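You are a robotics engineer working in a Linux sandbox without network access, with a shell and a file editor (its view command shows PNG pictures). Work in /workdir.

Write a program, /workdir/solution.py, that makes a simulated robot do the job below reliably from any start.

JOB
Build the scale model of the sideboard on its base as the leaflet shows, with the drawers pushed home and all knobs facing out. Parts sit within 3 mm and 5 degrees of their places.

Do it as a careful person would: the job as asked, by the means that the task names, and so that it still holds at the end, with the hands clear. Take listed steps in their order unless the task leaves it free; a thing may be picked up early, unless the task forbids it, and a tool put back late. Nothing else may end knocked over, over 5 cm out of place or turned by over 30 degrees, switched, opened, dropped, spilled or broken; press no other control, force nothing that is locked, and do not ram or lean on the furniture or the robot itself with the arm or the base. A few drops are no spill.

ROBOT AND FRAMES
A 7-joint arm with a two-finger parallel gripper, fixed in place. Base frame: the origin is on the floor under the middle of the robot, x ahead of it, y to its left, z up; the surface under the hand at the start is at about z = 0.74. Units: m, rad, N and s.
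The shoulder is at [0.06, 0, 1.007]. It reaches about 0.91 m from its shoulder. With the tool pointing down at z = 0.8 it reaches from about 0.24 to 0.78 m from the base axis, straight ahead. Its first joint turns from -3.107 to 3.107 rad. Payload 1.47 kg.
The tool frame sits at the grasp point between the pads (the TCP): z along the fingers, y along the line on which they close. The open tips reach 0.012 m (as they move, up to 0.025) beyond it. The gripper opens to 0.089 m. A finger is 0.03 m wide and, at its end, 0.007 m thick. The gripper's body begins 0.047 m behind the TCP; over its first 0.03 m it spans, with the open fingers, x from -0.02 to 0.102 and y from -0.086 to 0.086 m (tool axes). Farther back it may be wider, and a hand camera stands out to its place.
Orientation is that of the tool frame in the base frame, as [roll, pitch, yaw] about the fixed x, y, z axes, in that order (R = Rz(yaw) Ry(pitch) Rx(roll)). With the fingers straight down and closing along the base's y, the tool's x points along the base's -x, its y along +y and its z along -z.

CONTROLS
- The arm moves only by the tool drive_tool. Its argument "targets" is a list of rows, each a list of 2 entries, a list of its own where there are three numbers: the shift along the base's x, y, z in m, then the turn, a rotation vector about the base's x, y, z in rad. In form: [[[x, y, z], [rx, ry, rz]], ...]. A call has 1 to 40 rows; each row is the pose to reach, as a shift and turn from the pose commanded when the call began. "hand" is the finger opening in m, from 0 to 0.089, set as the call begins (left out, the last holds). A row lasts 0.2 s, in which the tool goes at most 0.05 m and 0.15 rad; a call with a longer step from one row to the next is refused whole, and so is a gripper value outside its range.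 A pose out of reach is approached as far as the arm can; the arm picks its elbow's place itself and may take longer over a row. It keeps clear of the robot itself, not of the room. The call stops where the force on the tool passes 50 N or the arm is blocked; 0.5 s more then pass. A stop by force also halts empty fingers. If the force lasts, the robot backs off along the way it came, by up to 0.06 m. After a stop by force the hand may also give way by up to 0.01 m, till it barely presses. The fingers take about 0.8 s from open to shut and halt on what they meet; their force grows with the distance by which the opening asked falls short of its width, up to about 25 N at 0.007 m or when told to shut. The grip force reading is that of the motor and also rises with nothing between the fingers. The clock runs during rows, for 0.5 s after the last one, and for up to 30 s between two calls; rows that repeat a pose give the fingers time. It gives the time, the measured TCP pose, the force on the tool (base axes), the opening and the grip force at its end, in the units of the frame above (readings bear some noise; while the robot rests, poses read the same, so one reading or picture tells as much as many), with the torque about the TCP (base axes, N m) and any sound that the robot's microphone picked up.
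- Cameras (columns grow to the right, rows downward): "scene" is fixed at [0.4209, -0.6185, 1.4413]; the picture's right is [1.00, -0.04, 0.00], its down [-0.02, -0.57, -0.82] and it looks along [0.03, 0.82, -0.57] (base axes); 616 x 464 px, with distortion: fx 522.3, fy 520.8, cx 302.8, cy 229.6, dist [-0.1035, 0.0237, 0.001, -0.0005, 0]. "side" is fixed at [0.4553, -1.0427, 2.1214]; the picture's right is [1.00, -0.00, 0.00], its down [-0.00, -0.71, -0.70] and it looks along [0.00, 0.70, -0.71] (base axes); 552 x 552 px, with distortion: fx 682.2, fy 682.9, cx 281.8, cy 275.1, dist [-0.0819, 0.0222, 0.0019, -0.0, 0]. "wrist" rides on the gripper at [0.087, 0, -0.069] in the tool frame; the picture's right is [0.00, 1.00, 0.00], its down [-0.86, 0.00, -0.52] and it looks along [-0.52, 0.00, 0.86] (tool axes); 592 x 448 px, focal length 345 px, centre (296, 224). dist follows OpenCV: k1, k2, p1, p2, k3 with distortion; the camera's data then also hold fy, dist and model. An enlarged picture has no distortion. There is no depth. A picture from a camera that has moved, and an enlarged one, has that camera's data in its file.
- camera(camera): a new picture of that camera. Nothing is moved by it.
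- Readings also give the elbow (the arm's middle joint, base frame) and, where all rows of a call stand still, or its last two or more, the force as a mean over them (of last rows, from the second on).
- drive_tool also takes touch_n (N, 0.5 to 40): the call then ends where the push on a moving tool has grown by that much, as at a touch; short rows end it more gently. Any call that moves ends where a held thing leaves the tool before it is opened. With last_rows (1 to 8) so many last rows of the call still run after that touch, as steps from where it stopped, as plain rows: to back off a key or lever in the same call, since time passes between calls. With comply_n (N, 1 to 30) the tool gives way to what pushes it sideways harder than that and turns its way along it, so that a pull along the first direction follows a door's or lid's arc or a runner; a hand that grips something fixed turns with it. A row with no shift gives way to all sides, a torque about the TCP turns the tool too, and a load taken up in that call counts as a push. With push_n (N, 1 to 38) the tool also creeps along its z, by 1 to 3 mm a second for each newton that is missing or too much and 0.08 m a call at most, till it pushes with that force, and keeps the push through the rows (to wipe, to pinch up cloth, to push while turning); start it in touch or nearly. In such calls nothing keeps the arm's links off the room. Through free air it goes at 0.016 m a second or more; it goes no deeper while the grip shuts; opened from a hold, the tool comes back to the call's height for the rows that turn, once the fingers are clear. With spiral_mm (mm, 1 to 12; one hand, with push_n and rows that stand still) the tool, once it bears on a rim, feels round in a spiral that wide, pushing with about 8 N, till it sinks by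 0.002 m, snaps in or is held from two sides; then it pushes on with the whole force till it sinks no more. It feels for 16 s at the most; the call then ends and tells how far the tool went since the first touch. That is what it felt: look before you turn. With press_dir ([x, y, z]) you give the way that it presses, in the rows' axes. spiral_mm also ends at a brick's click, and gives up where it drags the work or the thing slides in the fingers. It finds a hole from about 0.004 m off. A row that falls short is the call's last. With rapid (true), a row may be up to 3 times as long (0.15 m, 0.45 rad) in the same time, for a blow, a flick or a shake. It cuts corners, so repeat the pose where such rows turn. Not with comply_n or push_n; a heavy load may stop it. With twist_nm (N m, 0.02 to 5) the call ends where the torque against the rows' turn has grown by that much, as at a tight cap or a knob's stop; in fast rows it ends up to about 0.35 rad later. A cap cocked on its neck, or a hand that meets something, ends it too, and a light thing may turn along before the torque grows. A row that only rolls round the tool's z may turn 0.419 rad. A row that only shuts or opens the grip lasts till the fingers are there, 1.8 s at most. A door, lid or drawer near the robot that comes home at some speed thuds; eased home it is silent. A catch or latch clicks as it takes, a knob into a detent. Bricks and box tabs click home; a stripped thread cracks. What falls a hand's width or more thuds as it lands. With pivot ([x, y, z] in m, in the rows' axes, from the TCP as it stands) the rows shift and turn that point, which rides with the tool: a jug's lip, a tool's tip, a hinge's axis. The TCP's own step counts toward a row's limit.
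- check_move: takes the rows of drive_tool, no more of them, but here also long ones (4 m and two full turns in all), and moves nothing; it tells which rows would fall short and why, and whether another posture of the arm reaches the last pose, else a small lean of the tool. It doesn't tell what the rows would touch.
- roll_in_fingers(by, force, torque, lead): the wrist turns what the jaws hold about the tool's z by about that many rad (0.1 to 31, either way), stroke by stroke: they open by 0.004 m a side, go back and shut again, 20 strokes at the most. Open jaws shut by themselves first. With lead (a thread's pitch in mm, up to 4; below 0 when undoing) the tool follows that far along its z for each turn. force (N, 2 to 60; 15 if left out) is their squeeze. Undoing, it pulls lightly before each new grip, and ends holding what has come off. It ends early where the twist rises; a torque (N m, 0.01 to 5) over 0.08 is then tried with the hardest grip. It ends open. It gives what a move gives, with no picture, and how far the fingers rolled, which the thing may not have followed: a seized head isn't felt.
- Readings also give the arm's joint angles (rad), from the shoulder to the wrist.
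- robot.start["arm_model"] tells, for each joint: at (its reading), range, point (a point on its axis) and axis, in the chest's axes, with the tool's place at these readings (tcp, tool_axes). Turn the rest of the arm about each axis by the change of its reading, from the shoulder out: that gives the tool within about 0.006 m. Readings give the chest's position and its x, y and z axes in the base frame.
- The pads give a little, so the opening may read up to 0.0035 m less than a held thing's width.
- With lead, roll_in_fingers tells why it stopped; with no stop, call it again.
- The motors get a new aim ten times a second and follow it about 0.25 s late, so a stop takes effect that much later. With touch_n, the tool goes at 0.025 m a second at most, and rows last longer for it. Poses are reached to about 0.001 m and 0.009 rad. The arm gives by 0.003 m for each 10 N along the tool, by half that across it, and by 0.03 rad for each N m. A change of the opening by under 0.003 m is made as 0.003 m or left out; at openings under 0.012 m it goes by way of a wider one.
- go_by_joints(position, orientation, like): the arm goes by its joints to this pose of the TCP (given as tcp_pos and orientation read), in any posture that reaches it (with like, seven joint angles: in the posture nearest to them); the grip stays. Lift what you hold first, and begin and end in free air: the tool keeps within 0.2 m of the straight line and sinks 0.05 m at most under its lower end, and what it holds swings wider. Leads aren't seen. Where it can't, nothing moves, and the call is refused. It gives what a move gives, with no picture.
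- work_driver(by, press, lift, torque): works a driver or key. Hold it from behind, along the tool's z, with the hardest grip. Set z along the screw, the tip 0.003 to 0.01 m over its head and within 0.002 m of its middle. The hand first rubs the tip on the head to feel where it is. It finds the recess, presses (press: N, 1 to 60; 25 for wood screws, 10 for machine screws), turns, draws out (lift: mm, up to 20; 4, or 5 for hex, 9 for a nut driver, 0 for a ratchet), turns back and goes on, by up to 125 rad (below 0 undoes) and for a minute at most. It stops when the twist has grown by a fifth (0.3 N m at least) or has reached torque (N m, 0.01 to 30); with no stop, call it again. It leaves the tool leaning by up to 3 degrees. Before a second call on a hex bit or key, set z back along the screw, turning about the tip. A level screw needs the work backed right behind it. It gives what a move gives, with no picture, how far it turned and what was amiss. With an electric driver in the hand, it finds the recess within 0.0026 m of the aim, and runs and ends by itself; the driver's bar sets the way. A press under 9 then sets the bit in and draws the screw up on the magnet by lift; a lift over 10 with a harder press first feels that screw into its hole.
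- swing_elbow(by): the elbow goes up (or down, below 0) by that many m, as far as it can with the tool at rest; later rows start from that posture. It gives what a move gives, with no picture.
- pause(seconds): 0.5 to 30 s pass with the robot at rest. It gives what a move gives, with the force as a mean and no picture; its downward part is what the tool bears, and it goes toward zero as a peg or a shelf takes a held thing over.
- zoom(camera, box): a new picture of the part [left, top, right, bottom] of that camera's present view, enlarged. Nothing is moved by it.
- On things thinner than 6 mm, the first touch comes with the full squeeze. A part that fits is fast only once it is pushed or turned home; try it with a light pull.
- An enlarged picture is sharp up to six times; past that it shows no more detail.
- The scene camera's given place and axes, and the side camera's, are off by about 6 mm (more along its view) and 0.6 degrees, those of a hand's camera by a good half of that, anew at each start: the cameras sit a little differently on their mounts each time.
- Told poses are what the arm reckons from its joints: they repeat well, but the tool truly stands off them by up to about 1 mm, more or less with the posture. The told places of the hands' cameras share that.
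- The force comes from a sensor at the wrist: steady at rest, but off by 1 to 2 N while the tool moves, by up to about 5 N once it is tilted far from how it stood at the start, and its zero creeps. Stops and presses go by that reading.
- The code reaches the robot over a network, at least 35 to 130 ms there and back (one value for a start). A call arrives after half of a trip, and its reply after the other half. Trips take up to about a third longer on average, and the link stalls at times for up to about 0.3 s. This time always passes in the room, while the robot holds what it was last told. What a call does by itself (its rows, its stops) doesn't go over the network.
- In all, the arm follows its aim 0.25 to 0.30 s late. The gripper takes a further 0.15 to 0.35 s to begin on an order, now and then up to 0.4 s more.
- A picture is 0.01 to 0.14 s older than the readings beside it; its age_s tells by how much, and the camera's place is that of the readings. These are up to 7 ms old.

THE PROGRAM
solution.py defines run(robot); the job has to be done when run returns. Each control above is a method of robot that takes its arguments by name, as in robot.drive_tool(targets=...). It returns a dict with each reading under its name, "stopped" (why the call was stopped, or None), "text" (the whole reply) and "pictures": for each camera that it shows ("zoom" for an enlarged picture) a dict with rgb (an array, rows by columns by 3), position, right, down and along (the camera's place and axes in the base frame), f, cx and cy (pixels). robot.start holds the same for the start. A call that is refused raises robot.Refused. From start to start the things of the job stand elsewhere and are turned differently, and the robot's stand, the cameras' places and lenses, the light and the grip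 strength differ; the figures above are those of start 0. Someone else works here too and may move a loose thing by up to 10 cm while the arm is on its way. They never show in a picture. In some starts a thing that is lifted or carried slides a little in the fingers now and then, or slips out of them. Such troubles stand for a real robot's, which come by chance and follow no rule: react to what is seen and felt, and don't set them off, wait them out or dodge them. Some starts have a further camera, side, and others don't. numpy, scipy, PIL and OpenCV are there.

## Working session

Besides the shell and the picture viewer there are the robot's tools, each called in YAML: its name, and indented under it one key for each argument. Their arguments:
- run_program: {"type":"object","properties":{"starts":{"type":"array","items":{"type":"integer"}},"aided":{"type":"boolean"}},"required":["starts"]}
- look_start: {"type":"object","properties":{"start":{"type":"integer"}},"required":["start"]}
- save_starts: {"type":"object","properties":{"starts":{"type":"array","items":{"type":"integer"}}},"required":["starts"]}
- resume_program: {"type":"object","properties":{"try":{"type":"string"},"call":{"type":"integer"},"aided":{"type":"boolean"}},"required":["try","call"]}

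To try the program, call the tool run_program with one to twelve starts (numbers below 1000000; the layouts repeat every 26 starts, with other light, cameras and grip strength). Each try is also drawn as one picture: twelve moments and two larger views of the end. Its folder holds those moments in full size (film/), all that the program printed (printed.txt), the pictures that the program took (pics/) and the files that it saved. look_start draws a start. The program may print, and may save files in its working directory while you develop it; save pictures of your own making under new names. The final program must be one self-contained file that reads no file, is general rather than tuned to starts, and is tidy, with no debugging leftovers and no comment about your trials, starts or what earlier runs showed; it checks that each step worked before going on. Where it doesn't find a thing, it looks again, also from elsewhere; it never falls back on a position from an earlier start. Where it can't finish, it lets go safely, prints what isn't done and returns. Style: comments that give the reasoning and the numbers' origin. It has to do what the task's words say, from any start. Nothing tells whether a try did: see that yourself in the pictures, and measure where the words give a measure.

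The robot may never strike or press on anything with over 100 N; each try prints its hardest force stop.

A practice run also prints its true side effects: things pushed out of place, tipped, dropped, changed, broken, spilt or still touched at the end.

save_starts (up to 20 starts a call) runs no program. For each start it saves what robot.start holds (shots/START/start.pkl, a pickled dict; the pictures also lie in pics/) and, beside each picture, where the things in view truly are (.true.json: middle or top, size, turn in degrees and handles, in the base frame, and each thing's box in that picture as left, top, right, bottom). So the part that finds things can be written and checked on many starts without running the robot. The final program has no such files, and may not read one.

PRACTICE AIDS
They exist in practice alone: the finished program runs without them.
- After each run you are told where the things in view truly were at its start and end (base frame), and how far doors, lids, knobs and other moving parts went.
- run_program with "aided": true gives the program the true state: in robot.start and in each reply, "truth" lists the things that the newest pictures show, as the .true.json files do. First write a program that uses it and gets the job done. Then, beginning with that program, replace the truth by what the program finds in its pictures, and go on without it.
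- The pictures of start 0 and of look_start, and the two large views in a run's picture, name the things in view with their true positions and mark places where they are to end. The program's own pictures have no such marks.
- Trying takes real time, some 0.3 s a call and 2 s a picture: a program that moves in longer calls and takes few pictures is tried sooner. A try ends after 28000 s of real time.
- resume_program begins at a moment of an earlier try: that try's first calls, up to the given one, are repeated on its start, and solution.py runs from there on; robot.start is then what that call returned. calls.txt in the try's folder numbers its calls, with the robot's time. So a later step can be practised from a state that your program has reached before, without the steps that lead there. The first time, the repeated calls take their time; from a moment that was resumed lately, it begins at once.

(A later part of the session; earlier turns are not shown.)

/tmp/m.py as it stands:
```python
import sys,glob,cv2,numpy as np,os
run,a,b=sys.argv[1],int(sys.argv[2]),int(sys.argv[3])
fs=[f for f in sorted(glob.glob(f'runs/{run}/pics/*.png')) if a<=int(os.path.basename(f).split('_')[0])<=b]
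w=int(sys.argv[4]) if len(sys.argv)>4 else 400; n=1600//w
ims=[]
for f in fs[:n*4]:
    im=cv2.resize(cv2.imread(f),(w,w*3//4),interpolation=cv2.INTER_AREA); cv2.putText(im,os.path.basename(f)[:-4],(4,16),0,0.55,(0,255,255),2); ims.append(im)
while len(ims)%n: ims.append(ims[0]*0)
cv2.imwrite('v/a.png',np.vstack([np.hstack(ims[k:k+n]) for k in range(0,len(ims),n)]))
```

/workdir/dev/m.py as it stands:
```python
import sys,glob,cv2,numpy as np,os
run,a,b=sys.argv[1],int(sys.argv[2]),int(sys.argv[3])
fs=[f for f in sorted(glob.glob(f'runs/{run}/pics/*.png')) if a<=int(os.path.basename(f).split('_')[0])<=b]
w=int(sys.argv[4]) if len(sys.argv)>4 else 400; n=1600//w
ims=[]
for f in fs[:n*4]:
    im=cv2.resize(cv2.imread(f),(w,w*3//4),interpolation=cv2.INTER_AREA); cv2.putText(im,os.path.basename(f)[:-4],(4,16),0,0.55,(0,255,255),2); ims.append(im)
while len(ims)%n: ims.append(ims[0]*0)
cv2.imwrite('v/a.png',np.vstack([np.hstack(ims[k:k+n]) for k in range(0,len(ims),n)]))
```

```bash
cd /workdir && grep -n "^class \|^def \|^    def " src/e_bench.py src/f_job.py src/c_arm.py | cut -c1-150
```

```text
src/e_bench.py:9:class Part(Thing):
src/e_bench.py:12:    def __init__(self, kind, frame):
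src/e_bench.py:17:def resting(shape, turn=np.eye(4)):
src/e_bench.py:22:def levelled(kind, frame):
src/e_bench.py:30:def colours_at(views, points, blockers):
src/e_bench.py:35:def redness(views, points):
src/e_bench.py:41:def likeness(views, kind, fit, blockers):
src/e_bench.py:55:class Bench:
src/e_bench.py:58:    def __init__(self, arm):
src/e_bench.py:63:    def things(self, *without):
src/e_bench.py:66:    def obstacles(self, *without):
src/e_bench.py:69:    def holder_of(self, part):
src/e_bench.py:72:    def at_hand(self, kind):
src/e_bench.py:81:    def move_to_view(self, point, away, **choices):
src/e_bench.py:85:    def look_at(self, point, away, points=(), **choices):
src/e_bench.py:89:    def watch(self, points, margin=15.0):
src/e_bench.py:94:    def sweep(self, bearings, radius):
src/e_bench.py:105:    def detect(self, plan, shape, rest, count, known, headings=360, plausible=lambda frame: True):
src/e_bench.py:122:    def find_base(self, views):
src/e_bench.py:136:    def calibrate(self, views):
src/e_bench.py:163:    def find_leaflet(self, views):
src/e_bench.py:174:    def map_top(self, views):
src/e_bench.py:186:    def inside(self, point):
src/e_bench.py:190:    def bare_spots(self, size, part):
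src/e_bench.py:202:    def find_kit(self, views):
src/e_bench.py:224:    def take_stock(self, thing):
src/e_bench.py:250:    def settle(self, camera, views):
src/e_bench.py:260:    def survey(self):
src/e_bench.py:286:    def review(self):
src/e_bench.py:302:    def follow_holder(self, views, holder, missing):
src/e_bench.py:316:    def remeasure(self, views, middle, part, *unseen):
src/e_bench.py:327:    def room_for(self, part):
src/e_bench.py:340:    def recognise(self, views, part, guesses):
src/e_bench.py:364:    def flat_guesses(self, plan, kind):
src/e_bench.py:375:    def search_near(self, views, part, middle):
src/e_bench.py:391:    def look_about(self, middle):
src/e_bench.py:404:    def find_again(self, part, spot):
src/f_job.py:3:def way_out(tool):
src/f_job.py:9:def rolled(tool, side, degrees):
src/f_job.py:14:class Move:
src/f_job.py:17:    def __init__(self, part, grasp, place, goal, cost, raising=None):
src/f_job.py:24:class Raising:
src/f_job.py:31:    def __init__(self, frame, grasp, swing, under):
src/f_job.py:41:class Drag:
src/f_job.py:46:    def __init__(self, part, tool, end):
src/f_job.py:50:def toppled(part):
src/f_job.py:62:def supposing(part, frame):
src/f_job.py:71:class Planner:
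src/f_job.py:74:    def __init__(self, joints, bench):
src/f_job.py:77:    def doubt(self, tool):
src/f_job.py:83:    def crowding(self, tool, openings, obstacles, way=-Z, stroke=0.0):
src/f_job.py:95:    def effort(self, tool, *surroundings):
src/f_job.py:99:    def effort_at(self, place, tool, grasp, obstacles):
src/f_job.py:108:    def raising(self, part, grasp, obstacles):
src/f_job.py:126:    def direct(self, parts, places, limit=np.inf):
src/f_job.py:146:    def cost_from(self, part, frame, places, limit):
src/f_job.py:152:    def ledges(self, part):
src/f_job.py:164:    def spots(self, part):
src/f_job.py:183:    def stages(self, part, place):
src/f_job.py:193:    def way_down(self, part, grasp, held, place):
src/f_job.py:204:    def drag_to(self, part, shift):
src/f_job.py:220:    def drag(self, parts, places):
src/f_job.py:233:    def press_on(self, part, point, way, changes):
src/f_job.py:254:    def next_step(self, parts, place):
src/f_job.py:270:class Builder:
src/f_job.py:273:    def __init__(self, arm, bench):
src/f_job.py:278:    def loaded(self):
src/f_job.py:282:    def holding(self):
src/f_job.py:288:    def look_round(self, part, place, frame):
src/f_job.py:313:    def other_way(self, views, part, fit):
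src/f_job.py:327:    def look_in_hand(self, place):
src/f_job.py:356:    def come_over(self, step):
src/f_job.py:382:    def look_at_seat(self, part, place):
src/f_job.py:405:    def raise_board(self, part, raising):
src/f_job.py:416:    def straddle(self, tool):
src/f_job.py:430:    def pick(self, part, grasp, place):
src/f_job.py:465:    def drag(self, part, tool, end):
src/f_job.py:476:    def slide_in(self, way, length, slack, force, tries):
src/f_job.py:498:    def insert(self, place, short):
src/f_job.py:511:    def put(self, place, goal):
src/f_job.py:547:    def release(self, frame):
src/f_job.py:558:    def carry_out(self, step, place):
src/f_job.py:574:    def push_home(self, part, place):
src/f_job.py:609:    def seat(self, part, place):
src/f_job.py:623:    def set_down(self, place=None):
src/f_job.py:652:    def recover(self, part, place):
src/f_job.py:664:    def choose(self, place):
src/f_job.py:676:    def fill(self, place):
src/f_job.py:704:    def unfilled(self, steps):
src/f_job.py:710:    def build(self):
src/f_job.py:727:def run(robot):
src/c_arm.py:8:class Kinematics:
src/c_arm.py:11:    def __init__(self, start):
src/c_arm.py:28:    def spare_reach(self, tool):
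src/c_arm.py:33:    def forearm(self, tool):
src/c_arm.py:39:    def within_reach(self, tool):
src/c_arm.py:47:    def forward(self, angles):
src/c_arm.py:57:    def polar(self, tool):
src/c_arm.py:70:    def from_polar(self, polar):
src/c_arm.py:75:    def posture(self, tool):
src/c_arm.py:93:    def strain(self, tool):
src/c_arm.py:104:class Arm:
src/c_arm.py:111:    def __init__(self, robot):
src/c_arm.py:120:    def read(self, reply):
src/c_arm.py:128:    def anchor(self, picture):
src/c_arm.py:144:    def look(self, points=()):
src/c_arm.py:150:    def solids(self):
src/c_arm.py:159:    def follow(self, path, **options):
src/c_arm.py:178:    def go(self, goal, step=45.0, rest=1, **options):
src/c_arm.py:182:    def feel(self, goal, force=5.0):
src/c_arm.py:198:    def rub(self, path, force):
src/c_arm.py:203:    def grip(self, opening):
src/c_arm.py:206:    def rise(self, height):
src/c_arm.py:213:    def unfold(self):
src/c_arm.py:228:    def routes(self, goal):
src/c_arm.py:253:    def free_route(self, goal, body, obstacles):
src/c_arm.py:269:    def travel(self, goal, obstacles, load=None, opening=None):
src/c_arm.py:287:    def view_poses(self, point, away, obstacles, rolls=(0, 45, -45, 90, -90, 135, -135), slants=(0, 15, 31, -15, -30)):
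```

```bash
cd /workdir && sed -n 1,268p src/f_job.py
```

```text
# ---------------------------------------------------------------------------- planning

def way_out(tool):
    """The steepest way up that runs along the pads."""
    way = Z - tool[2, 1] * tool[:3, 1]
    return way / np.linalg.norm(way)


def rolled(tool, side, degrees):
    """The wide open hand turned about the fingertip on one side, so that the other one goes down."""
    return turned(tool, apply(tool, (0, side * WIDEST / 2, tip_reach(WIDEST))), tool[:3, 0], -side * degrees)


class Move:
    """A part, the grasp on it, and the pose in which it is to be let go at a place."""

    def __init__(self, part, grasp, place, goal, cost, raising=None):
        self.part, self.grasp, self.place, self.goal, self.cost, self.raising = part, grasp, place, goal, cost, raising
        self.tool, self.opening, self.depth = grasp.tool, grasp.opening, grasp.depth
        if raising:
            self.tool, self.opening = inverse(part.frame) @ raising.start, raising.opening


class Raising:
    """How a lying board is taken by an edge that has room under it, with the tool steeper than the board by a swing.

    Shutting the fingers clamps it between the upper tip and the lower pad, whose tip is so far under the
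    edge. As the tool goes on to the end, the board swings up about its opposite edge into the pose in frame.
    """

    def __init__(self, frame, grasp, swing, under):
        up, normal = frame[:3, :3] @ grasp.up, frame[:3, 1] * np.sign(frame[2, 1])
        axis, edge = np.cross(up, normal), apply(frame, grasp.point) - 2 * normal
        gap = (under * np.sin(np.radians(swing)) + 4) / np.cos(np.radians(swing))
        level = shifted(frame @ grasp.tool, (grasp.depth - under) * up + gap / 2 * normal)
        self.start = turned(level, edge, axis, swing)
        self.frame = turned(frame, edge - grasp.lever * up, axis, swing)
        self.opening, self.end = gap + 7, self.frame @ grasp.tool


class Drag:
    """A part, the tool's pose on it as the fingertips bear on it, and the pose that it is dragged to."""

    opening, depth, raising = 0.0, 5.0, None

    def __init__(self, part, tool, end):
        self.part, self.tool, self.end = part, inverse(part.frame) @ tool, end


def toppled(part):
    """The part's pose once nothing props it up: on the bench, on the face that is lowest now."""
    # A door that lies on its knob stays as it is.
    if part.solids().span(Z)[0] < TABLE + 1 and part.solids().span(Z)[1] < TABLE + 16 and part.kind is DOOR:
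        return part.frame
    ups = np.r_[part.frame[:3, :3].T, -part.frame[:3, :3].T]
    up = ups[np.argmax(ups[:, 2] / np.tile(part.kind.size, 2))]
    turn = pose(turn=Rotation.align_vectors([Z], [up])[0].as_rotvec()) @ pose(turn=turn_of(part.frame))
    return pose(part.frame[:3, 3] * (1, 1, 0)) @ resting(part.kind.body, turn)


@contextlib.contextmanager
def supposing(part, frame):
    """Lets the planner see the part at another pose for a while."""
    kept, part.frame = part.frame, frame
    try:
        yield
    finally:
        part.frame = kept


class Planner:
    """Works out, without moving, how the hand can bring a part to its place."""

    def __init__(self, joints, bench):
        self.joints, self.bench, self.tried = joints, bench, []

    def doubt(self, tool):
        """A cost for coming back to where the hand has been for this part; three visits rule the spot out."""
        visits = sum(np.exp(-(distance(tool, other) / 30) ** 2 - (angle_between(tool, other) / 20) ** 2)
                     for other in self.tried)
        return visits if visits < 2.2 else np.inf

    def crowding(self, tool, openings, obstacles, way=-Z, stroke=0.0):
        """0 if the hand is free to come here along the way and to leave upwards; it grows as room gets short."""
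        # Leaning by more than about 65 degrees, the wrist would come down to the bench.
        if tool[2, 2] > -0.4 or min(map(self.joints.spare_reach, (tool, shifted(tool, -way * (stroke + 20))))) < 2:
            return np.inf
        body, least = sum((fingers(opening) for opening in openings), HAND_BODY), 5.0
        for shift in (0 * Z, 10 * way_out(tool), 25 * way_out(tool), -way * stroke / 2):
            least = body.at(shifted(tool, shift)).gap(obstacles, least)
            if least < 0.6:
                return np.inf
        return 0.3 * max(0.0, 3 - least) if self.joints.forearm(tool).gap(obstacles, 10.0) > 5 else np.inf

    def effort(self, tool, *surroundings):
        crowding = self.crowding(tool, *surroundings)
        return crowding if crowding == np.inf else crowding + self.joints.strain(tool)

    def effort_at(self, place, tool, grasp, obstacles):
        """The least effort of delivering to the place, and how far short of it the part is let go."""
        for short in place.shorts:
            effort = self.effort(shifted(tool, -short * place.way), (grasp.width, grasp.release), obstacles,
                                 place.way, place.stroke - short)
            if effort < np.inf:
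                break
        return effort, short

    def raising(self, part, grasp, obstacles):
        """The least effort of raising a board into the grasp, and the way to do it."""
        up, best = part.frame[:3, :3] @ grasp.up, (np.inf, None)
        # The edge may be up to 7 degrees below the opposite one, and 30 degrees off level.
        if (not grasp.lever or not -0.12 < up[2] < 0.95 or abs(np.cross(up, part.frame[:3, 1])[2]) > 0.5
                or apply(part.frame, grasp.point)[2] < TABLE + 9):
            return best
        # The clamp holds up to twice the pads' angle of friction, about 65 degrees. It draws the board in a little.
        for (cost, swing), share in itertools.product(((1.5, 20), (1.8, 35), (2.3, 48), (3.3, 58)), (0.75, 0.5)):
            way = Raising(part.frame, grasp, swing, share * grasp.depth)
            cost += 3 * (0.75 - share) + self.doubt(way.start)
            for tool, opening in ((way.start, way.opening), (way.end, grasp.width)):
                if cost < best[0]:
                    cost += self.effort(tool, (opening,), obstacles)
            if cost < best[0] and part.kind.body.solids.at(way.frame).gap(obstacles) > -4:
                best = cost, way
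        return best

    def direct(self, parts, places, limit=np.inf):
        """The easiest move of one of the parts to one of the places, or None."""
        best = None
        for part in parts if places else ():
            obstacles = self.bench.obstacles(part)
            for grasp in itertools.takewhile(lambda grasp: grasp.cost < limit, part.kind.grasps):
                tool = part.frame @ grasp.tool
                taking, raising = self.effort(tool, (grasp.width, grasp.opening), obstacles), None
                if taking == np.inf:
                    taking, raising = self.raising(part, grasp, obstacles)
                else:
                    taking += self.doubt(tool)
                for place, turn in itertools.product(places if taking < limit else (), part.kind.alike):
                    cost = grasp.cost + taking + place.cost
                    if cost < limit:
                        cost += self.effort_at(place, place.frame @ turn @ grasp.closed, grasp, obstacles)[0]
                    if cost < limit:
                        best, limit = Move(part, grasp, place, place.frame @ turn, cost, raising), cost
        return best

    def cost_from(self, part, frame, places, limit):
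        """What it would cost to move the part on to one of the places if it lay at this pose."""
        with supposing(part, frame):
            move = self.direct([part], places, limit)
        return move.cost if move else np.inf

    def ledges(self, part):
        """Places on top of the racks at which a lying board's upper edge juts out by 22 mm."""
        places, racks = [], [holder for holder in self.bench.holders if holder.kind is not TRAY]
        faces = (0, 180) if part.kind is DOOR else (0,)
        for rack, turn in itertools.product(racks, (0, 90, 180, 270)):
            x, y, z = rack.shape.solids.at(spin(Z, turn)).corners().max((0, 1))
            for along, face in itertools.product((0, 50 - x, x - 50) if x > y else (0,), faces):
                frame = rack.frame @ spin(Z, turn) @ pose((along, y - 22.5, z + 2)) @ spin(Y, face) @ FACE_UP
                if part.shape.solids.at(frame).gap(self.bench.obstacles(part, rack)) > 5:
                    places.append(Place(part.kind, frame, -Z, 8, (0, 1.5, 3), rack, bare=True))
        return places

    def spots(self, part):
        """Places where a part can be set down, in groups, the handiest first."""
        kind, groups = part.kind, []
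        others = [other.frame for other in self.bench.parts if other is not part]
        for holder in self.bench.holders:
            spots = [holder.frame @ spot @ inverse(resting(holder.kind.kinds[0].shape)) for spot in holder.kind.spots]
            free = [spot for spot in spots if all(np.linalg.norm((spot - other)[:2, 3]) > 12 for other in others)]
            for rests in ([UPRIGHT] * (kind in holder.kind.kinds), holder.kind.sideways.get(kind, [])):
                groups.append([Place(kind, spot @ spin(Z, turn) @ resting(kind.shape, rest), -Z, 18, holder=holder)
                               for spot, turn, rest in itertools.product(free, (0, 180), rests)])
        # A plank only finds room along the bench.
        side = 0.8 * np.linalg.norm(kind.size) + 15
        patch, turns = ((390, 70), [0]) if kind is PLANK else ((side, side), range(0, 360, 45))
        bare = list(itertools.islice(self.bench.bare_spots(patch, part), 8))
        groups += [[Place(kind, spot @ spin(Z, turn) @ resting(kind.shape, rest), -Z, 8, (0, 5), bare=True)
                    for spot, turn in itertools.product(bare, turns)] for rest in kind.rests]
        groups += [self.ledges(part)] if kind in BOARDS else []
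        return sorted(filter(None, groups), key=lambda spots: spots[0].frame[2, 2] < 0.9)

    def stages(self, part, place):
        """Those of the spots from which the part can get on to the place, by way of the handier ones if need be."""
        goals = [place]
        for spots in self.spots(part):
            for spot in spots:
                spot.cost = 1 + self.cost_from(part, spot.frame, goals, 3.0 if spot.frame[2, 2] > 0.9 else 20.0)
            stages = [spot for spot in spots if spot.cost < np.inf]
            goals += stages
            yield stages

    def way_down(self, part, grasp, held, place):
        """The stage at which a part that is held so is best set down, and its pose there; or None."""
        obstacles = self.bench.obstacles(part)
        for stages in self.stages(part, place):
            options = [(stage, stage.frame @ turn) for stage in stages for turn in part.kind.alike]
            costs = [stage.cost + self.effort_at(stage, goal @ inverse(held), grasp, obstacles)[0]
                     for stage, goal in options]
            if min(costs, default=np.inf) < np.inf:
                return options[np.argmin(costs)]
        return None

    def drag_to(self, part, shift):
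        """The straight drag by this shift, or None if something is in the way."""
        others, end = solids_of(self.bench.things(part)), shifted(part.frame, shift)
        room = min(part.solids().gap(others) - 1.0, 4.0)
        if (part.shape.solids.at(shifted(toppled(part), shift)).gap(others) <= 0 or self.bench.inside(end[:3, 3]) <= 25
                or any(part.shape.solids.at(at).gap(others, 5.0) <= room for at in line(part.frame, end, 10.0))):
            return None
        # Where the hand cannot get at its middle, it is pulled by a point 6 mm inside its leading edge.
        to_edge = shift / np.abs(2 * shift @ part.frame[:3, :3] / part.kind.size).max()
        changes = [pose(share * shift) for share in (0.25, 0.5, 0.75, 1)]
        for ahead in (0 * Z, to_edge - 6 * shift / np.linalg.norm(shift)):
            tool = self.press_on(part, part.frame[:3, 3] + ahead, -Z, changes)
            if tool is not None:
                return Drag(part, tool, end)
        return None

    def drag(self, parts, places):
        """The best drag of one of the parts to where it can go straight to one of the places, or None."""
        ways = [(self.bench.base.frame @ spin(Z, angle))[:3, 0] for angle in range(-90, 270, 45)]
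        best, limit = None, 20.0
        for length, part, way in itertools.product((30, 45, 65, 90, 120, 160), parts, ways):
            cost = length / 25
            drag = cost < limit and self.drag_to(part, length * way)
            if drag:
                # It must also do if the part lags 10 mm behind the fingers.
                cost += self.cost_from(part, shifted(toppled(part), (length - 10) * way), places, limit - cost)
                best, limit = (drag, cost) if cost < limit else (best, limit)
        return best

    def press_on(self, part, point, way, changes):
        """The easiest pose in which the shut fingertips, coming along the way towards the point, meet
        the part, and from which the hand is free to make the changes of pose; or None."""
        obstacles, best, limit = self.bench.obstacles(part).grown(1.5), None, np.inf
        leans, turns = (0, -15, 15, -30, 30, -45, 45), (0, 90, 180, 270, 45, 135, 225, 315)
        for lean, turn, axis in itertools.product(leans, turns, (X, Y)):
            cost = abs(lean) / 20 + (axis is Y) + turn % 90 / 45
            if cost >= limit:
                continue
            tool = spin(Z, heading(part.frame[:3, 0]) + turn) @ spin(X, 180) @ spin(axis, lean)
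            corners = fingers(0.0).at(tool).corners().reshape(-1, 3)
            tip = corners[corners[:, 2] < corners[:, 2].min() + 0.5].mean(0)
            tool = touching(shifted(tool, point - tip), way, part.solids())
            cost += self.doubt(tool)
            for change in [np.eye(4), *changes]:
                if cost < limit:
                    cost += self.effort(change @ tool, (0.0,), obstacles)
            if cost < limit:
                best, limit = tool, cost
        return best

    def next_step(self, parts, place):
        """A move to the place, or else a move or a drag that leads towards one; None if there is none.

        The hand turns a part by a quarter turn at most, so one that has fallen over may take several moves.
        """
        goals, step = [place], self.direct(parts, [place])
        for stages in self.stages(parts[0], place) if step is None else ():
            goals += stages
            step = self.direct(parts, stages)
            if step:
                break
        return step or self.drag(parts, goals)


# ---------------------------------------------------------------------------- the job
```

```bash
cd /workdir && sed -n 270,476p src/f_job.py; sed -n 623,745p src/f_job.py
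```

```text
class Builder:
    """Picks parts up and puts them in their places."""

    def __init__(self, arm, bench):
        self.arm, self.bench, self.planner = arm, bench, Planner(arm.joints, bench)
        # The part in the hand, the grasp on it, its pose in the tool frame and where it came from.
        self.part = self.grasp = self.held = self.origin = None

    def loaded(self):
        """Whether something keeps the fingers from closing as far as they were told to."""
        return self.part is not None and self.arm.opening > self.grasp.squeeze + 1.5

    def holding(self):
        """Whether the fingers have the part where they were meant to have it."""
        return self.loaded() and abs(self.arm.opening - self.grasp.width) < 2.0

    # ------------------------------------------------------------------------ seeing

    def look_round(self, part, place, frame):
        """Views of the part, at about this pose, and its place; also the hand's error against the place.

        The arm's own idea of its pose is off by up to 1 mm, differently in each posture, and the
        fixed cameras' by as much. So each view is first shifted to agree with the things round
        the place. The fixed cameras matter: the hand's camera sees a pinched board edge on.
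        """
        points = (part.shape.solids.at(frame) + part.shape.solids.at(place.frame)).corners()
        guides = [place.holder] if place.holder else [self.bench.base] + [
            wall for wall in self.bench.parts if wall.seated and wall.kind in (END, DIVIDER)]
        guide = Shape.joined([(thing.shape, inverse(place.frame) @ thing.frame) for thing in guides])
        blockers = self.bench.obstacles(part, *guides) + part.shape.solids.at(frame)
        views, errors = [self.arm.look(points)] + self.bench.watch(points), []
        for view in views:
            fit = refine([view], guide, place.frame, leeway(1, 1, 0.3, 0.03, 0.03, 0.15), blockers)
            if place.holder and fit.score < 0.8:
                # A holder is loose, and gives way by some mm when a board is raised against it.
                moved = locate([view], guide, place.frame, leeway(10, 10, 0, 0, 0, 4),
                               leeway(2, 2, 0.3, 0.03, 0.03, 1), blockers)
                fit = moved if moved.score > fit.score + 0.1 else fit
            errors.append(place.frame @ inverse(fit.frame) if fit.score > 0.6 else np.eye(4))
            view.told = errors[-1] @ view.told
        views[0].robot = views[0].robot.at(errors[0])
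        return views, errors[0]

    def other_way(self, views, part, fit):
        """The turn by which a part that has fallen is another way round than in the fit, and the better fit; or Nones.

        What tells its ways round apart may have been hidden while it lay. Chance gives a wrong way
        up to 10 more evidence, so a lead of 12 is asked for.
        """
        best, lead = (None, None), max(fit.evidence, 20) + 12
        for turn in part.kind.mistakes() if part.strayed else ():
            other = refine(views, part.shape, fit.frame @ turn, leeway(3, 3, 3, 2, 2, 2), self.bench.obstacles(part),
                           reaches=(5, 2, 1, 0.6))
            if other.evidence > lead and angle_between(part.kind.nearest(turn, UPRIGHT), UPRIGHT) > 1:
                best, lead = (turn, other), other.evidence
        return best

    def look_in_hand(self, place):
        """Measures how the part sits between the pads; gives the shift of the place, as the arm reckons."""
        part = self.part
        if not self.holding():
            raise Trouble(f"the {part.kind.name} has slipped in the fingers")
        views, error = self.look_round(part, place, self.arm.at @ self.held)
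        tool, others = error @ self.arm.at, self.bench.obstacles(part)
        pivot = tool @ pose((tip_reach(self.grasp.width) - self.grasp.depth / 2) * Z)
        spread = leeway(1.0, 0.7, 1.0, 0.7, 1.0, 0.7)
        fit = refine(views, part.shape, tool @ self.held, spread, others, pivot)
        # Flat between the pads, it can only slide along them and turn about their normal.
        # Pinched at a slant, it may also skew.
        flat = inverse(self.grasp.flat)
        searches = [(self.held, leeway(10, 0, 10, 0, 15, 0), 1.0), (self.held, leeway(6, 0, 6, 12, 8, 8), 2.0),
                    (flat, leeway(10, 0, 10, 0, 15, 0), 1.0), (flat, leeway(26, 0, 26, 0, 60, 0), 2.0)]
        for held, spans, step in searches:
            if spans is searches[0][1] or fit.score < 0.7:
                slid = locate(views, part.shape, tool @ held, spans, step * spread, others, pivot, step)
                # A wide search finds a few edges by chance, at a pose in which the others are hidden.
                fit = slid if slid.score > fit.score + 0.03 * step ** 2 and (step == 1.0 or slid.evidence > 12) else fit
        turn, other = self.other_way(views, part, fit)
        if other:
            self.held, self.origin.frame = inverse(tool) @ other.frame, self.origin.frame @ turn
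            raise Trouble(f"the {part.kind.name} is another way round than it seemed")
        if fit.score < 0.55:
            raise Trouble(f"the {part.kind.name} does not sit in the hand as it should")
        self.held = inverse(tool) @ fit.frame
        return inverse(error)

    def come_over(self, step):
        """Goes over the step's part and measures it from there; gives whether it lies as was planned for."""
        arm, part, before = self.arm, step.part, step.part.frame
        tool = before @ step.tool
        hover = arm.joints.within_reach(shifted(tool, (step.depth + 35) * way_out(tool)))
        stations = [hover]
        if part.kind is PLANK and abs(before[2, 0]) < 0.5:
            # Its ends are out of sight from the middle.
            stations.insert(0, arm.joints.within_reach(shifted(hover, 150 * hover[:3, 0] * (1, 1, 0) + 70 * Z)))
        views = []
        for station in stations:
            arm.travel(station, self.bench.obstacles(), opening=step.opening)
            views.append(arm.look(part.solids().corners()))
        # One view tells height and tilt less well than they are known, so at first these are held.
        fit = Fit(before)
        for span, turn, slack, grid in ((6, 4, 1, 1.0), (6, 4, 3, 1.0), (20, 15, 2, 2.0)):
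            if fit.score < 0.8:
                spread = leeway(2, 2, 0.4 * slack, 0.5 * slack, 0.5 * slack, 1.5)
                found = locate(views, part.shape, before, leeway(span, span, 0, 0, 0, turn), spread,
                               self.bench.obstacles(part), step=grid)
                fit = found if found.score > fit.score + 0.05 else fit
        if fit.score < 0.7:
            raise Trouble(f"the {part.kind.name} is not where it was")
        part.frame = levelled(part.kind, fit.frame)
        return distance(part.frame, before) < 4 and angle_between(part.frame, before) < 3

    def look_at_seat(self, part, place):
        """Measures a part that has been let go at its place; if the hand hides it, also from the front."""
        arm, views, along = self.arm, [], np.abs(place.way @ place.frame[:3, :3])
        arm.go(arm.joints.within_reach(shifted(arm.aim, 30 * Z)), hand=max(arm.opening, 50.0) / 1000)
        for rolls in (None, (135, -135), (-135, 135)):
            if rolls:
                self.bench.move_to_view(place.frame[:3, 3], 260, rolls=(*rolls, 90, -90, 0), slants=(31, 15))
            views += self.look_round(part, place, place.frame)[0]
            fit = locate(views, part.shape, place.frame, leeway(*(2 + 11 * along), 0, 1.2, 0),
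                         leeway(*(1 + along), 1, 1, 1), self.bench.obstacles(part), place.frame)
            print(f"  seated: {apply(inverse(place.frame), fit.frame[:3, 3]).round(1)} {angle_between(fit.frame, place.frame):.1f} {fit.score:.2f}/{fit.shown:.0f} proud {place.proud(fit.frame, part.shape.points).max():.1f}")  # DEV
            if fit.score > 0.7 and fit.shown > 45 and not part.strayed:
                break
        other = self.other_way(views, part, fit)[1]
        if other:
            part.frame = other.frame
            raise Trouble(f"the {part.kind.name} is the wrong way round")
        if fit.score < 0.6 or not place.holds(fit.frame):
            raise Trouble(f"the {part.kind.name} is not in its place")
        part.frame = fit.frame

    # ------------------------------------------------------------------------ handling

    def raise_board(self, part, raising):
        """Clamps the edge of a lying board and swings it up."""
        arm, start = self.arm, raising.start
        arm.grip(raising.opening)
        if arm.go(shifted(start, 20 * way_out(start))) or arm.feel(start) > 1.5:
            raise Trouble(f"the fingers met something on their way to the {part.kind.name}")
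        arm.grip(0.0)
        if arm.go(raising.end, 5.0):
            raise Trouble(f"the {part.kind.name} cannot be raised")
        part.frame = raising.frame

    def straddle(self, tool):
        """Brings the fingers, from above, round a board that is as wide as they open; gives the pose they reach.

        One finger goes down beside its edge first and pushes it along by 2 mm. That puts the other
        edge just where the second finger comes down, which its chamfer then lets pass.
        """
        arm, side, down = self.arm, tool[:3, 1], tool[:3, 2]
        ahead = shifted(rolled(tool, 1, -5), 3 * side)
        arm.go(shifted(ahead, -10 * down))
        tool = shifted(tool, (1.6 - arm.feel(shifted(ahead, 2 * down), 3.0)) * down - 2 * side)
        righting = [rolled(tool, 1, angle) for angle in (-5, -4, -3, -2, -1, 0, 0)]
        arm.follow(line(arm.aim, righting[0], 1.5) + righting)
        return tool

    def pick(self, part, grasp, place):
        """Takes the part and lifts it free; from inside the place, it is drawn out the way it went in."""
        arm = self.arm
        tool = part.frame @ grasp.tool
        there = distance(arm.aim, tool) < 1
        stopped = not there and arm.go(shifted(tool, (grasp.depth + 5) * way_out(tool)))
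        if grasp.width == WIDEST and not stopped:
            tool, there = self.straddle(tool), True
        floor = fingers(grasp.width + 5).at(shifted(tool, -2.5 * Z)).gap(self.bench.obstacles()) < 0
        if floor and grasp.depth < 6 and not stopped:
            # The tips ride over a thin edge's chamfer unless they are pressed down beside it.
            arm.grip(min(grasp.width + 5, WIDEST))
            arm.feel(shifted(tool, -4 * Z), 3.0)
            arm.rub([arm.aim] * 3, 11.0)
        elif stopped or not there and arm.feel(tool) > 1.0:
            raise Trouble(f"the fingers met something on their way to the {part.kind.name}")
        arm.grip(grasp.squeeze)
        self.part, self.grasp, self.held, start = part, grasp, inverse(grasp.closed), arm.aim
        if not self.holding():
            self.release(part.frame)
            raise Trouble(f"the fingers did not close on the {part.kind.name}")
        if place.contains(part.frame):
            stuck = arm.feel(shifted(tool, -(place.stroke + 5) * place.way), 8.0)
        else:
            holder = self.bench.holder_of(part)
            self.origin = Place(part.kind, part.frame, -Z, 18, holder=holder, bare=not holder)
            stuck = arm.go(shifted(tool, 20 * Z), 10.0)
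        arm.aim = arm.at
        if stuck or not self.holding():
            # It may have slid till the pads met a thinner spot; then it is lowered before they open.
            if self.loaded() and not stuck:
                arm.feel(start)
            self.release(arm.at @ self.held if stuck else part.frame)
            raise Trouble(f"the {part.kind.name} did not come along")

    def drag(self, part, tool, end):
        """Slides the part over the bench under the fingertips, whose rubber grips better than the bench."""
        arm = self.arm
        arm.go(shifted(tool, 6 * Z))
        arm.feel(shifted(tool, -3 * Z), 4.0)
        held = inverse(part.frame) @ arm.aim
        arm.rub([shifted(frame, (part.frame - frame)[2, 3] * Z) @ held for frame in line(part.frame, end, 5.0)], 6.0)
        part.frame = end
        part.frame = toppled(part)
        arm.go(shifted(arm.aim, 25 * Z))

    def slide_in(self, way, length, slack, force, tries):
    def set_down(self, place=None):
        """Gets the held part out of the hand; gives whether it now stands at a known spot.

        Given the place that it is bound for, a spot is chosen from which it can get there.
        """
        arm, part = self.arm, self.part
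        inside = place and place.contains(arm.at @ self.held)
        stuck = inside and arm.feel(shifted(arm.aim, -place.way * place.stroke), 8.0) > 5
        if not stuck:
            # From another spot the next try is not the same as the one that failed.
            stage = place and self.holding() and self.planner.way_down(part, self.grasp, self.held, place)
            for spot, goal in filter(None, (stage, (self.origin, self.origin.frame))):
                with contextlib.suppress(Trouble):
                    if self.holding():
                        self.put(spot, goal)
                        return True
            # It goes in nowhere, so it is lowered onto whatever is at the spot that it came from.
            # If it is not held as it was, it may hang lower by as much as the grasp was deep.
            hanging = pose(self.grasp.depth * Z * (not self.holding())) @ self.held
            with contextlib.suppress(Trouble):
                if self.loaded():
                    arm.travel(shifted(self.origin.frame @ self.grasp.tool, 50 * Z), self.bench.obstacles(part),
                               part.shape.solids.at(self.held) + part.shape.solids.at(hanging))
            if self.loaded():
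                arm.feel(shifted(arm.aim, (TABLE - 3 - part.shape.solids.at(arm.aim @ self.held).span(Z)[0]) * Z))
        if self.loaded():
            self.release(arm.at @ self.held)
        return False

    def recover(self, part, place):
        """Frees the hand and finds out where the part is now."""
        arm = self.arm
        if self.loaded() and self.set_down(place):
            return
        spot = (arm.at @ self.held if self.part else part.frame)[:3, 3]
        self.part = None
        arm.go(arm.joints.within_reach(shifted(arm.aim, 40 * way_out(arm.aim))), 15.0)
        self.bench.find_again(part, spot)
        if not self.bench.review():
            raise Trouble("a part that was seated has gone")

    def choose(self, place):
        """The next step towards filling the place. Strayed parts come first: they may lean on their fellows."""
        body = place.kind.body.solids
        way_in = body.at(place.frame) + body.at(shifted(place.frame, -place.stroke * place.way))
        in_the_way = [part for part in self.bench.parts if not part.seated and part.solids().gap(way_in) < -2]
        parts = [part for part in self.bench.at_hand(place.kind) if in_the_way in ([], [part])]
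        for group in [[part] for part in parts if part.strayed] + [[part for part in parts if not part.strayed]]:
            step = group and self.planner.next_step(group, place)
            if step:
                return step
        return None

    def fill(self, place):
        """Brings a part home to the place, and begins anew from wherever a mishap leaves it."""
        part = max(self.bench.at_hand(place.kind), key=lambda part: place.holds(part.frame))
        tried_seating, troubles = False, []
        stuck = f"no {place.kind.name} can be taken so that it goes in its place"
        for _ in range(20):
            try:
                inside = place.holds(part.frame)
                tried_seating = inside and not tried_seating
                if tried_seating:
                    self.seat(part, place)
                    self.planner.tried.clear()
                    return
                step = self.planner.next_step([part], place) if inside else self.choose(place)
                if not step:
                    raise Trouble(stuck)
                part = step.part
                self.planner.tried.append(part.frame @ step.tool)
                if self.come_over(step):
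                    self.carry_out(step, place)
            except Trouble as trouble:
                print(f"Trying again: {trouble}.")
                troubles.append(str(trouble))
                self.recover(part, place)
                if troubles.count(stuck) > 1 or troubles.count(troubles[-1]) > 4:
                    raise
        raise Trouble(f"the {place.kind.name} could not be brought home")

    def unfilled(self, steps):
        """The places of these steps that have no part yet."""
        places = [place.at(self.bench.base.frame) for step in steps for place in step]
        seated = [part for part in self.bench.parts if part.seated]
        return [place for place in places if not any(place.holds(part.frame) for part in seated)]

    def build(self):
        """Does the steps in their order, and reviews the model after each."""
        for count in range(1, len(STEPS) + 1):
            # The order within a step is free, and taking the other parts may free one that has fallen among them.
            for _ in range(3):
                for place in self.unfilled(STEPS[:count]):
                    try:
                        self.fill(place)
                    except Trouble as trouble:
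                        print(f"Leaving this place for now: {trouble}.")
                self.bench.review()
                if not self.unfilled(STEPS[:count]):
                    break
            else:
                raise Trouble(f"step {count + 1} of the leaflet cannot be finished")


def run(robot):
    arm = Arm(robot)
    bench = Bench(arm)
    builder = Builder(arm, bench)
    try:
        arm.unfold()
        bench.survey()
        builder.build()
    except (Trouble, robot.Refused) as trouble:
        missing = [place.kind.name for place in builder.unfilled(STEPS)] if bench.base else ["all parts"]
        print(f"Stopped: {trouble}. Not in place: {', '.join(missing)}.")
        with contextlib.suppress(Trouble, robot.Refused):
            if builder.loaded():
                builder.set_down()
    else:
        print("The sideboard is built.")
    with contextlib.suppress(Trouble, robot.Refused):
        arm.rise(TABLE + 300)
```

```bash
cd /workdir && awk '$2>380 && $2<560 {printf "%s:%s:%s ", $1,$2,substr($4,1,5)}' runs/060_start1005/calls.txt | cut -c1-2500; echo; ls runs/060_start1005/pics/*wrist.png | xargs -n1 basename | tr '\n' ' '
```

```text
221:383.3:drive 222:383.5:camer 223:383.6:zoom 224:383.8:zoom 225:410.5:zoom 226:410.6:zoom 227:415.8:drive 228:415.9:camer 229:422.4:drive 230:430.2:drive 231:430.3:camer 232:430.4:zoom 233:430.6:zoom 234:432.7:drive 235:432.9:camer 236:436.6:drive 237:436.7:camer 238:438.7:drive 239:440.7:go_by 240:445.4:drive 241:445.5:camer 242:447.6:drive 243:447.8:camer 244:449.9:drive 245:450.0:camer 246:450.2:zoom 247:450.3:zoom 248:478.1:zoom 249:478.2:zoom 250:483.4:drive 251:483.5:camer 252:490.0:drive 253:497.8:drive 254:497.9:camer 255:498.1:zoom 256:498.2:zoom 257:500.3:drive 258:500.4:camer 259:504.2:drive 260:504.3:camer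 261:507.1:drive 262:510.0:go_by 263:514.8:drive 264:514.9:camer 265:517.1:drive 266:517.2:camer 267:519.3:drive 268:519.5:camer 269:519.6:zoom 270:519.7:zoom 271:547.0:zoom 272:547.1:zoom 273:552.2:drive 274:552.4:camer 275:558.6:drive 

000_wrist.png 005_wrist.png 007_wrist.png 010_wrist.png 012_wrist.png 015_wrist.png 017_wrist.png 022_wrist.png 026_wrist.png 032_wrist.png 034_wrist.png 037_wrist.png 121_wrist.png 198_wrist.png 239_wrist.png 243_wrist.png 245_wrist.png 247_wrist.png 249_wrist.png 254_wrist.png 261_wrist.png 264_wrist.png 269_wrist.png 271_wrist.png 275_wrist.png 277_wrist.png 279_wrist.png 286_wrist.png 289_wrist.png 293_wrist.png 296_wrist.png 300_wrist.png 302_wrist.png 304_wrist.png 311_wrist.png 377_wrist.png 381_wrist.png 385_wrist.png 387_wrist.png 391_wrist.png 393_wrist.png 395_wrist.png 404_wrist.png 407_wrist.png 411_wrist.png 413_wrist.png 415_wrist.png 420_wrist.png 422_wrist.png 429_wrist.png 433_wrist.png 436_wrist.png 440_wrist.png 442_wrist.png 446_wrist.png 448_wrist.png 450_wrist.png 457_wrist.png 460_wrist.png 464_wrist.png 466_wrist.png 468_wrist.png 472_wrist.png 474_wrist.png 481_wrist.png 485_wrist.png 
```

```bash
cd /workdir && dev/py dev/m.py 060_start1005 186 243 330 && cp v/a.png v/b.png; awk '$1>168 && $1<222 {printf "%s:%s:%s ", $1,$2,substr($4,1,5)}' runs/060_start1005/calls.txt; echo; ls runs/060_start1011/pics/*wrist.png | xargs -n1 basename | tr '\n' ' ' | cut -c1-420
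```

```text
169:291.6:zoom 170:297.1:drive 171:297.2:camer 172:303.3:drive 173:306.8:drive 174:306.9:zoom 175:308.0:drive 176:310.9:drive 177:312.2:drive 178:313.5:drive 179:317.7:drive 180:317.8:zoom 181:317.9:zoom 182:318.1:zoom 183:320.2:drive 184:320.3:zoom 185:320.4:zoom 186:320.6:zoom 187:322.8:drive 188:322.9:zoom 189:323.0:zoom 190:323.1:zoom 191:324.7:drive 192:326.6:drive 193:331.1:drive 194:332.4:drive 195:333.7:drive 196:335.0:drive 197:335.1:zoom 198:335.2:zoom 199:335.4:zoom 200:341.7:drive 201:344.6:drive 202:344.7:zoom 203:346.7:drive 204:350.0:drive 205:352.0:drive 206:353.5:drive 207:360.6:drive 208:360.7:camer 209:360.8:zoom 210:361.0:zoom 211:363.1:drive 212:363.2:camer 213:367.1:drive 214:367.2:camer 215:371.2:drive 216:371.3:camer 217:373.4:drive 218:373.6:camer 219:375.6:drive 220:377.6:go_by 221:383.3:drive 
000_wrist.png 006_wrist.png 011_wrist.png 013_wrist.png 016_wrist.png 018_wrist.png 023_wrist.png 026_wrist.png 030_wrist.png 033_wrist.png 038_wrist.png 041_wrist.png 123_wrist.png 206_wrist.png 251_wrist.png 255_wrist.png 257_wrist.png 259_wrist.png 264_wrist.png 266_wrist.png 273_wrist.png 276_wrist.png 280_wrist.png 283_wrist.png 285_wrist.png 289_wrist.png 291_wrist.png 298_wrist.png 301_wrist.png 305_wrist.png 
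```

View /workdir/v/b.png

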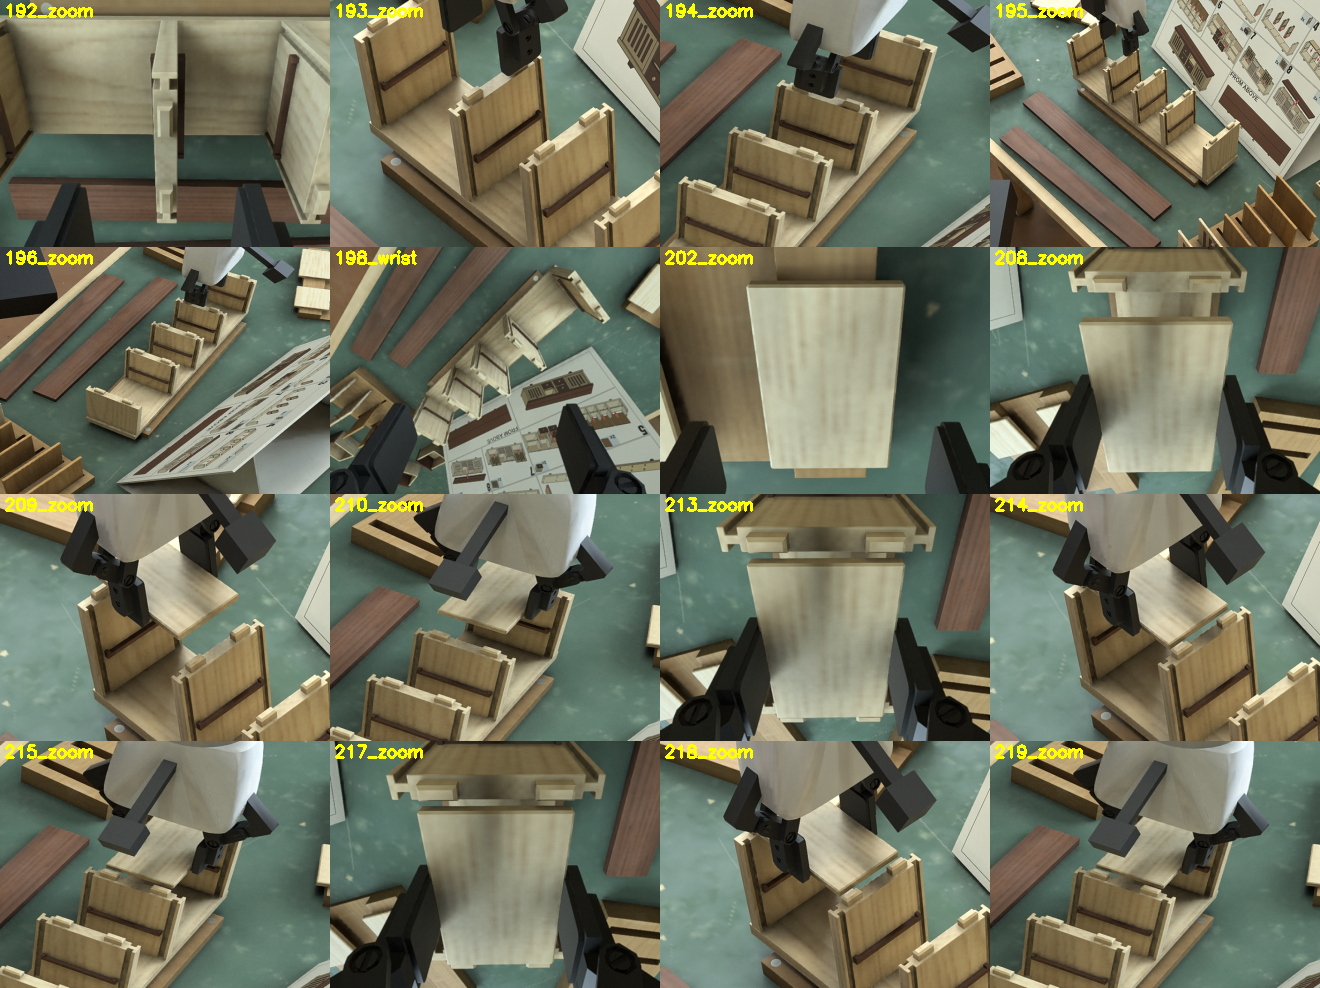

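```bash
cd /workdir && dev/py dev/m.py 060_start1005 229 256 400 && cp v/a.png v/b.png; dev/py dev/m.py 060_start1011 240 266 400
```

```text
(no output)
```

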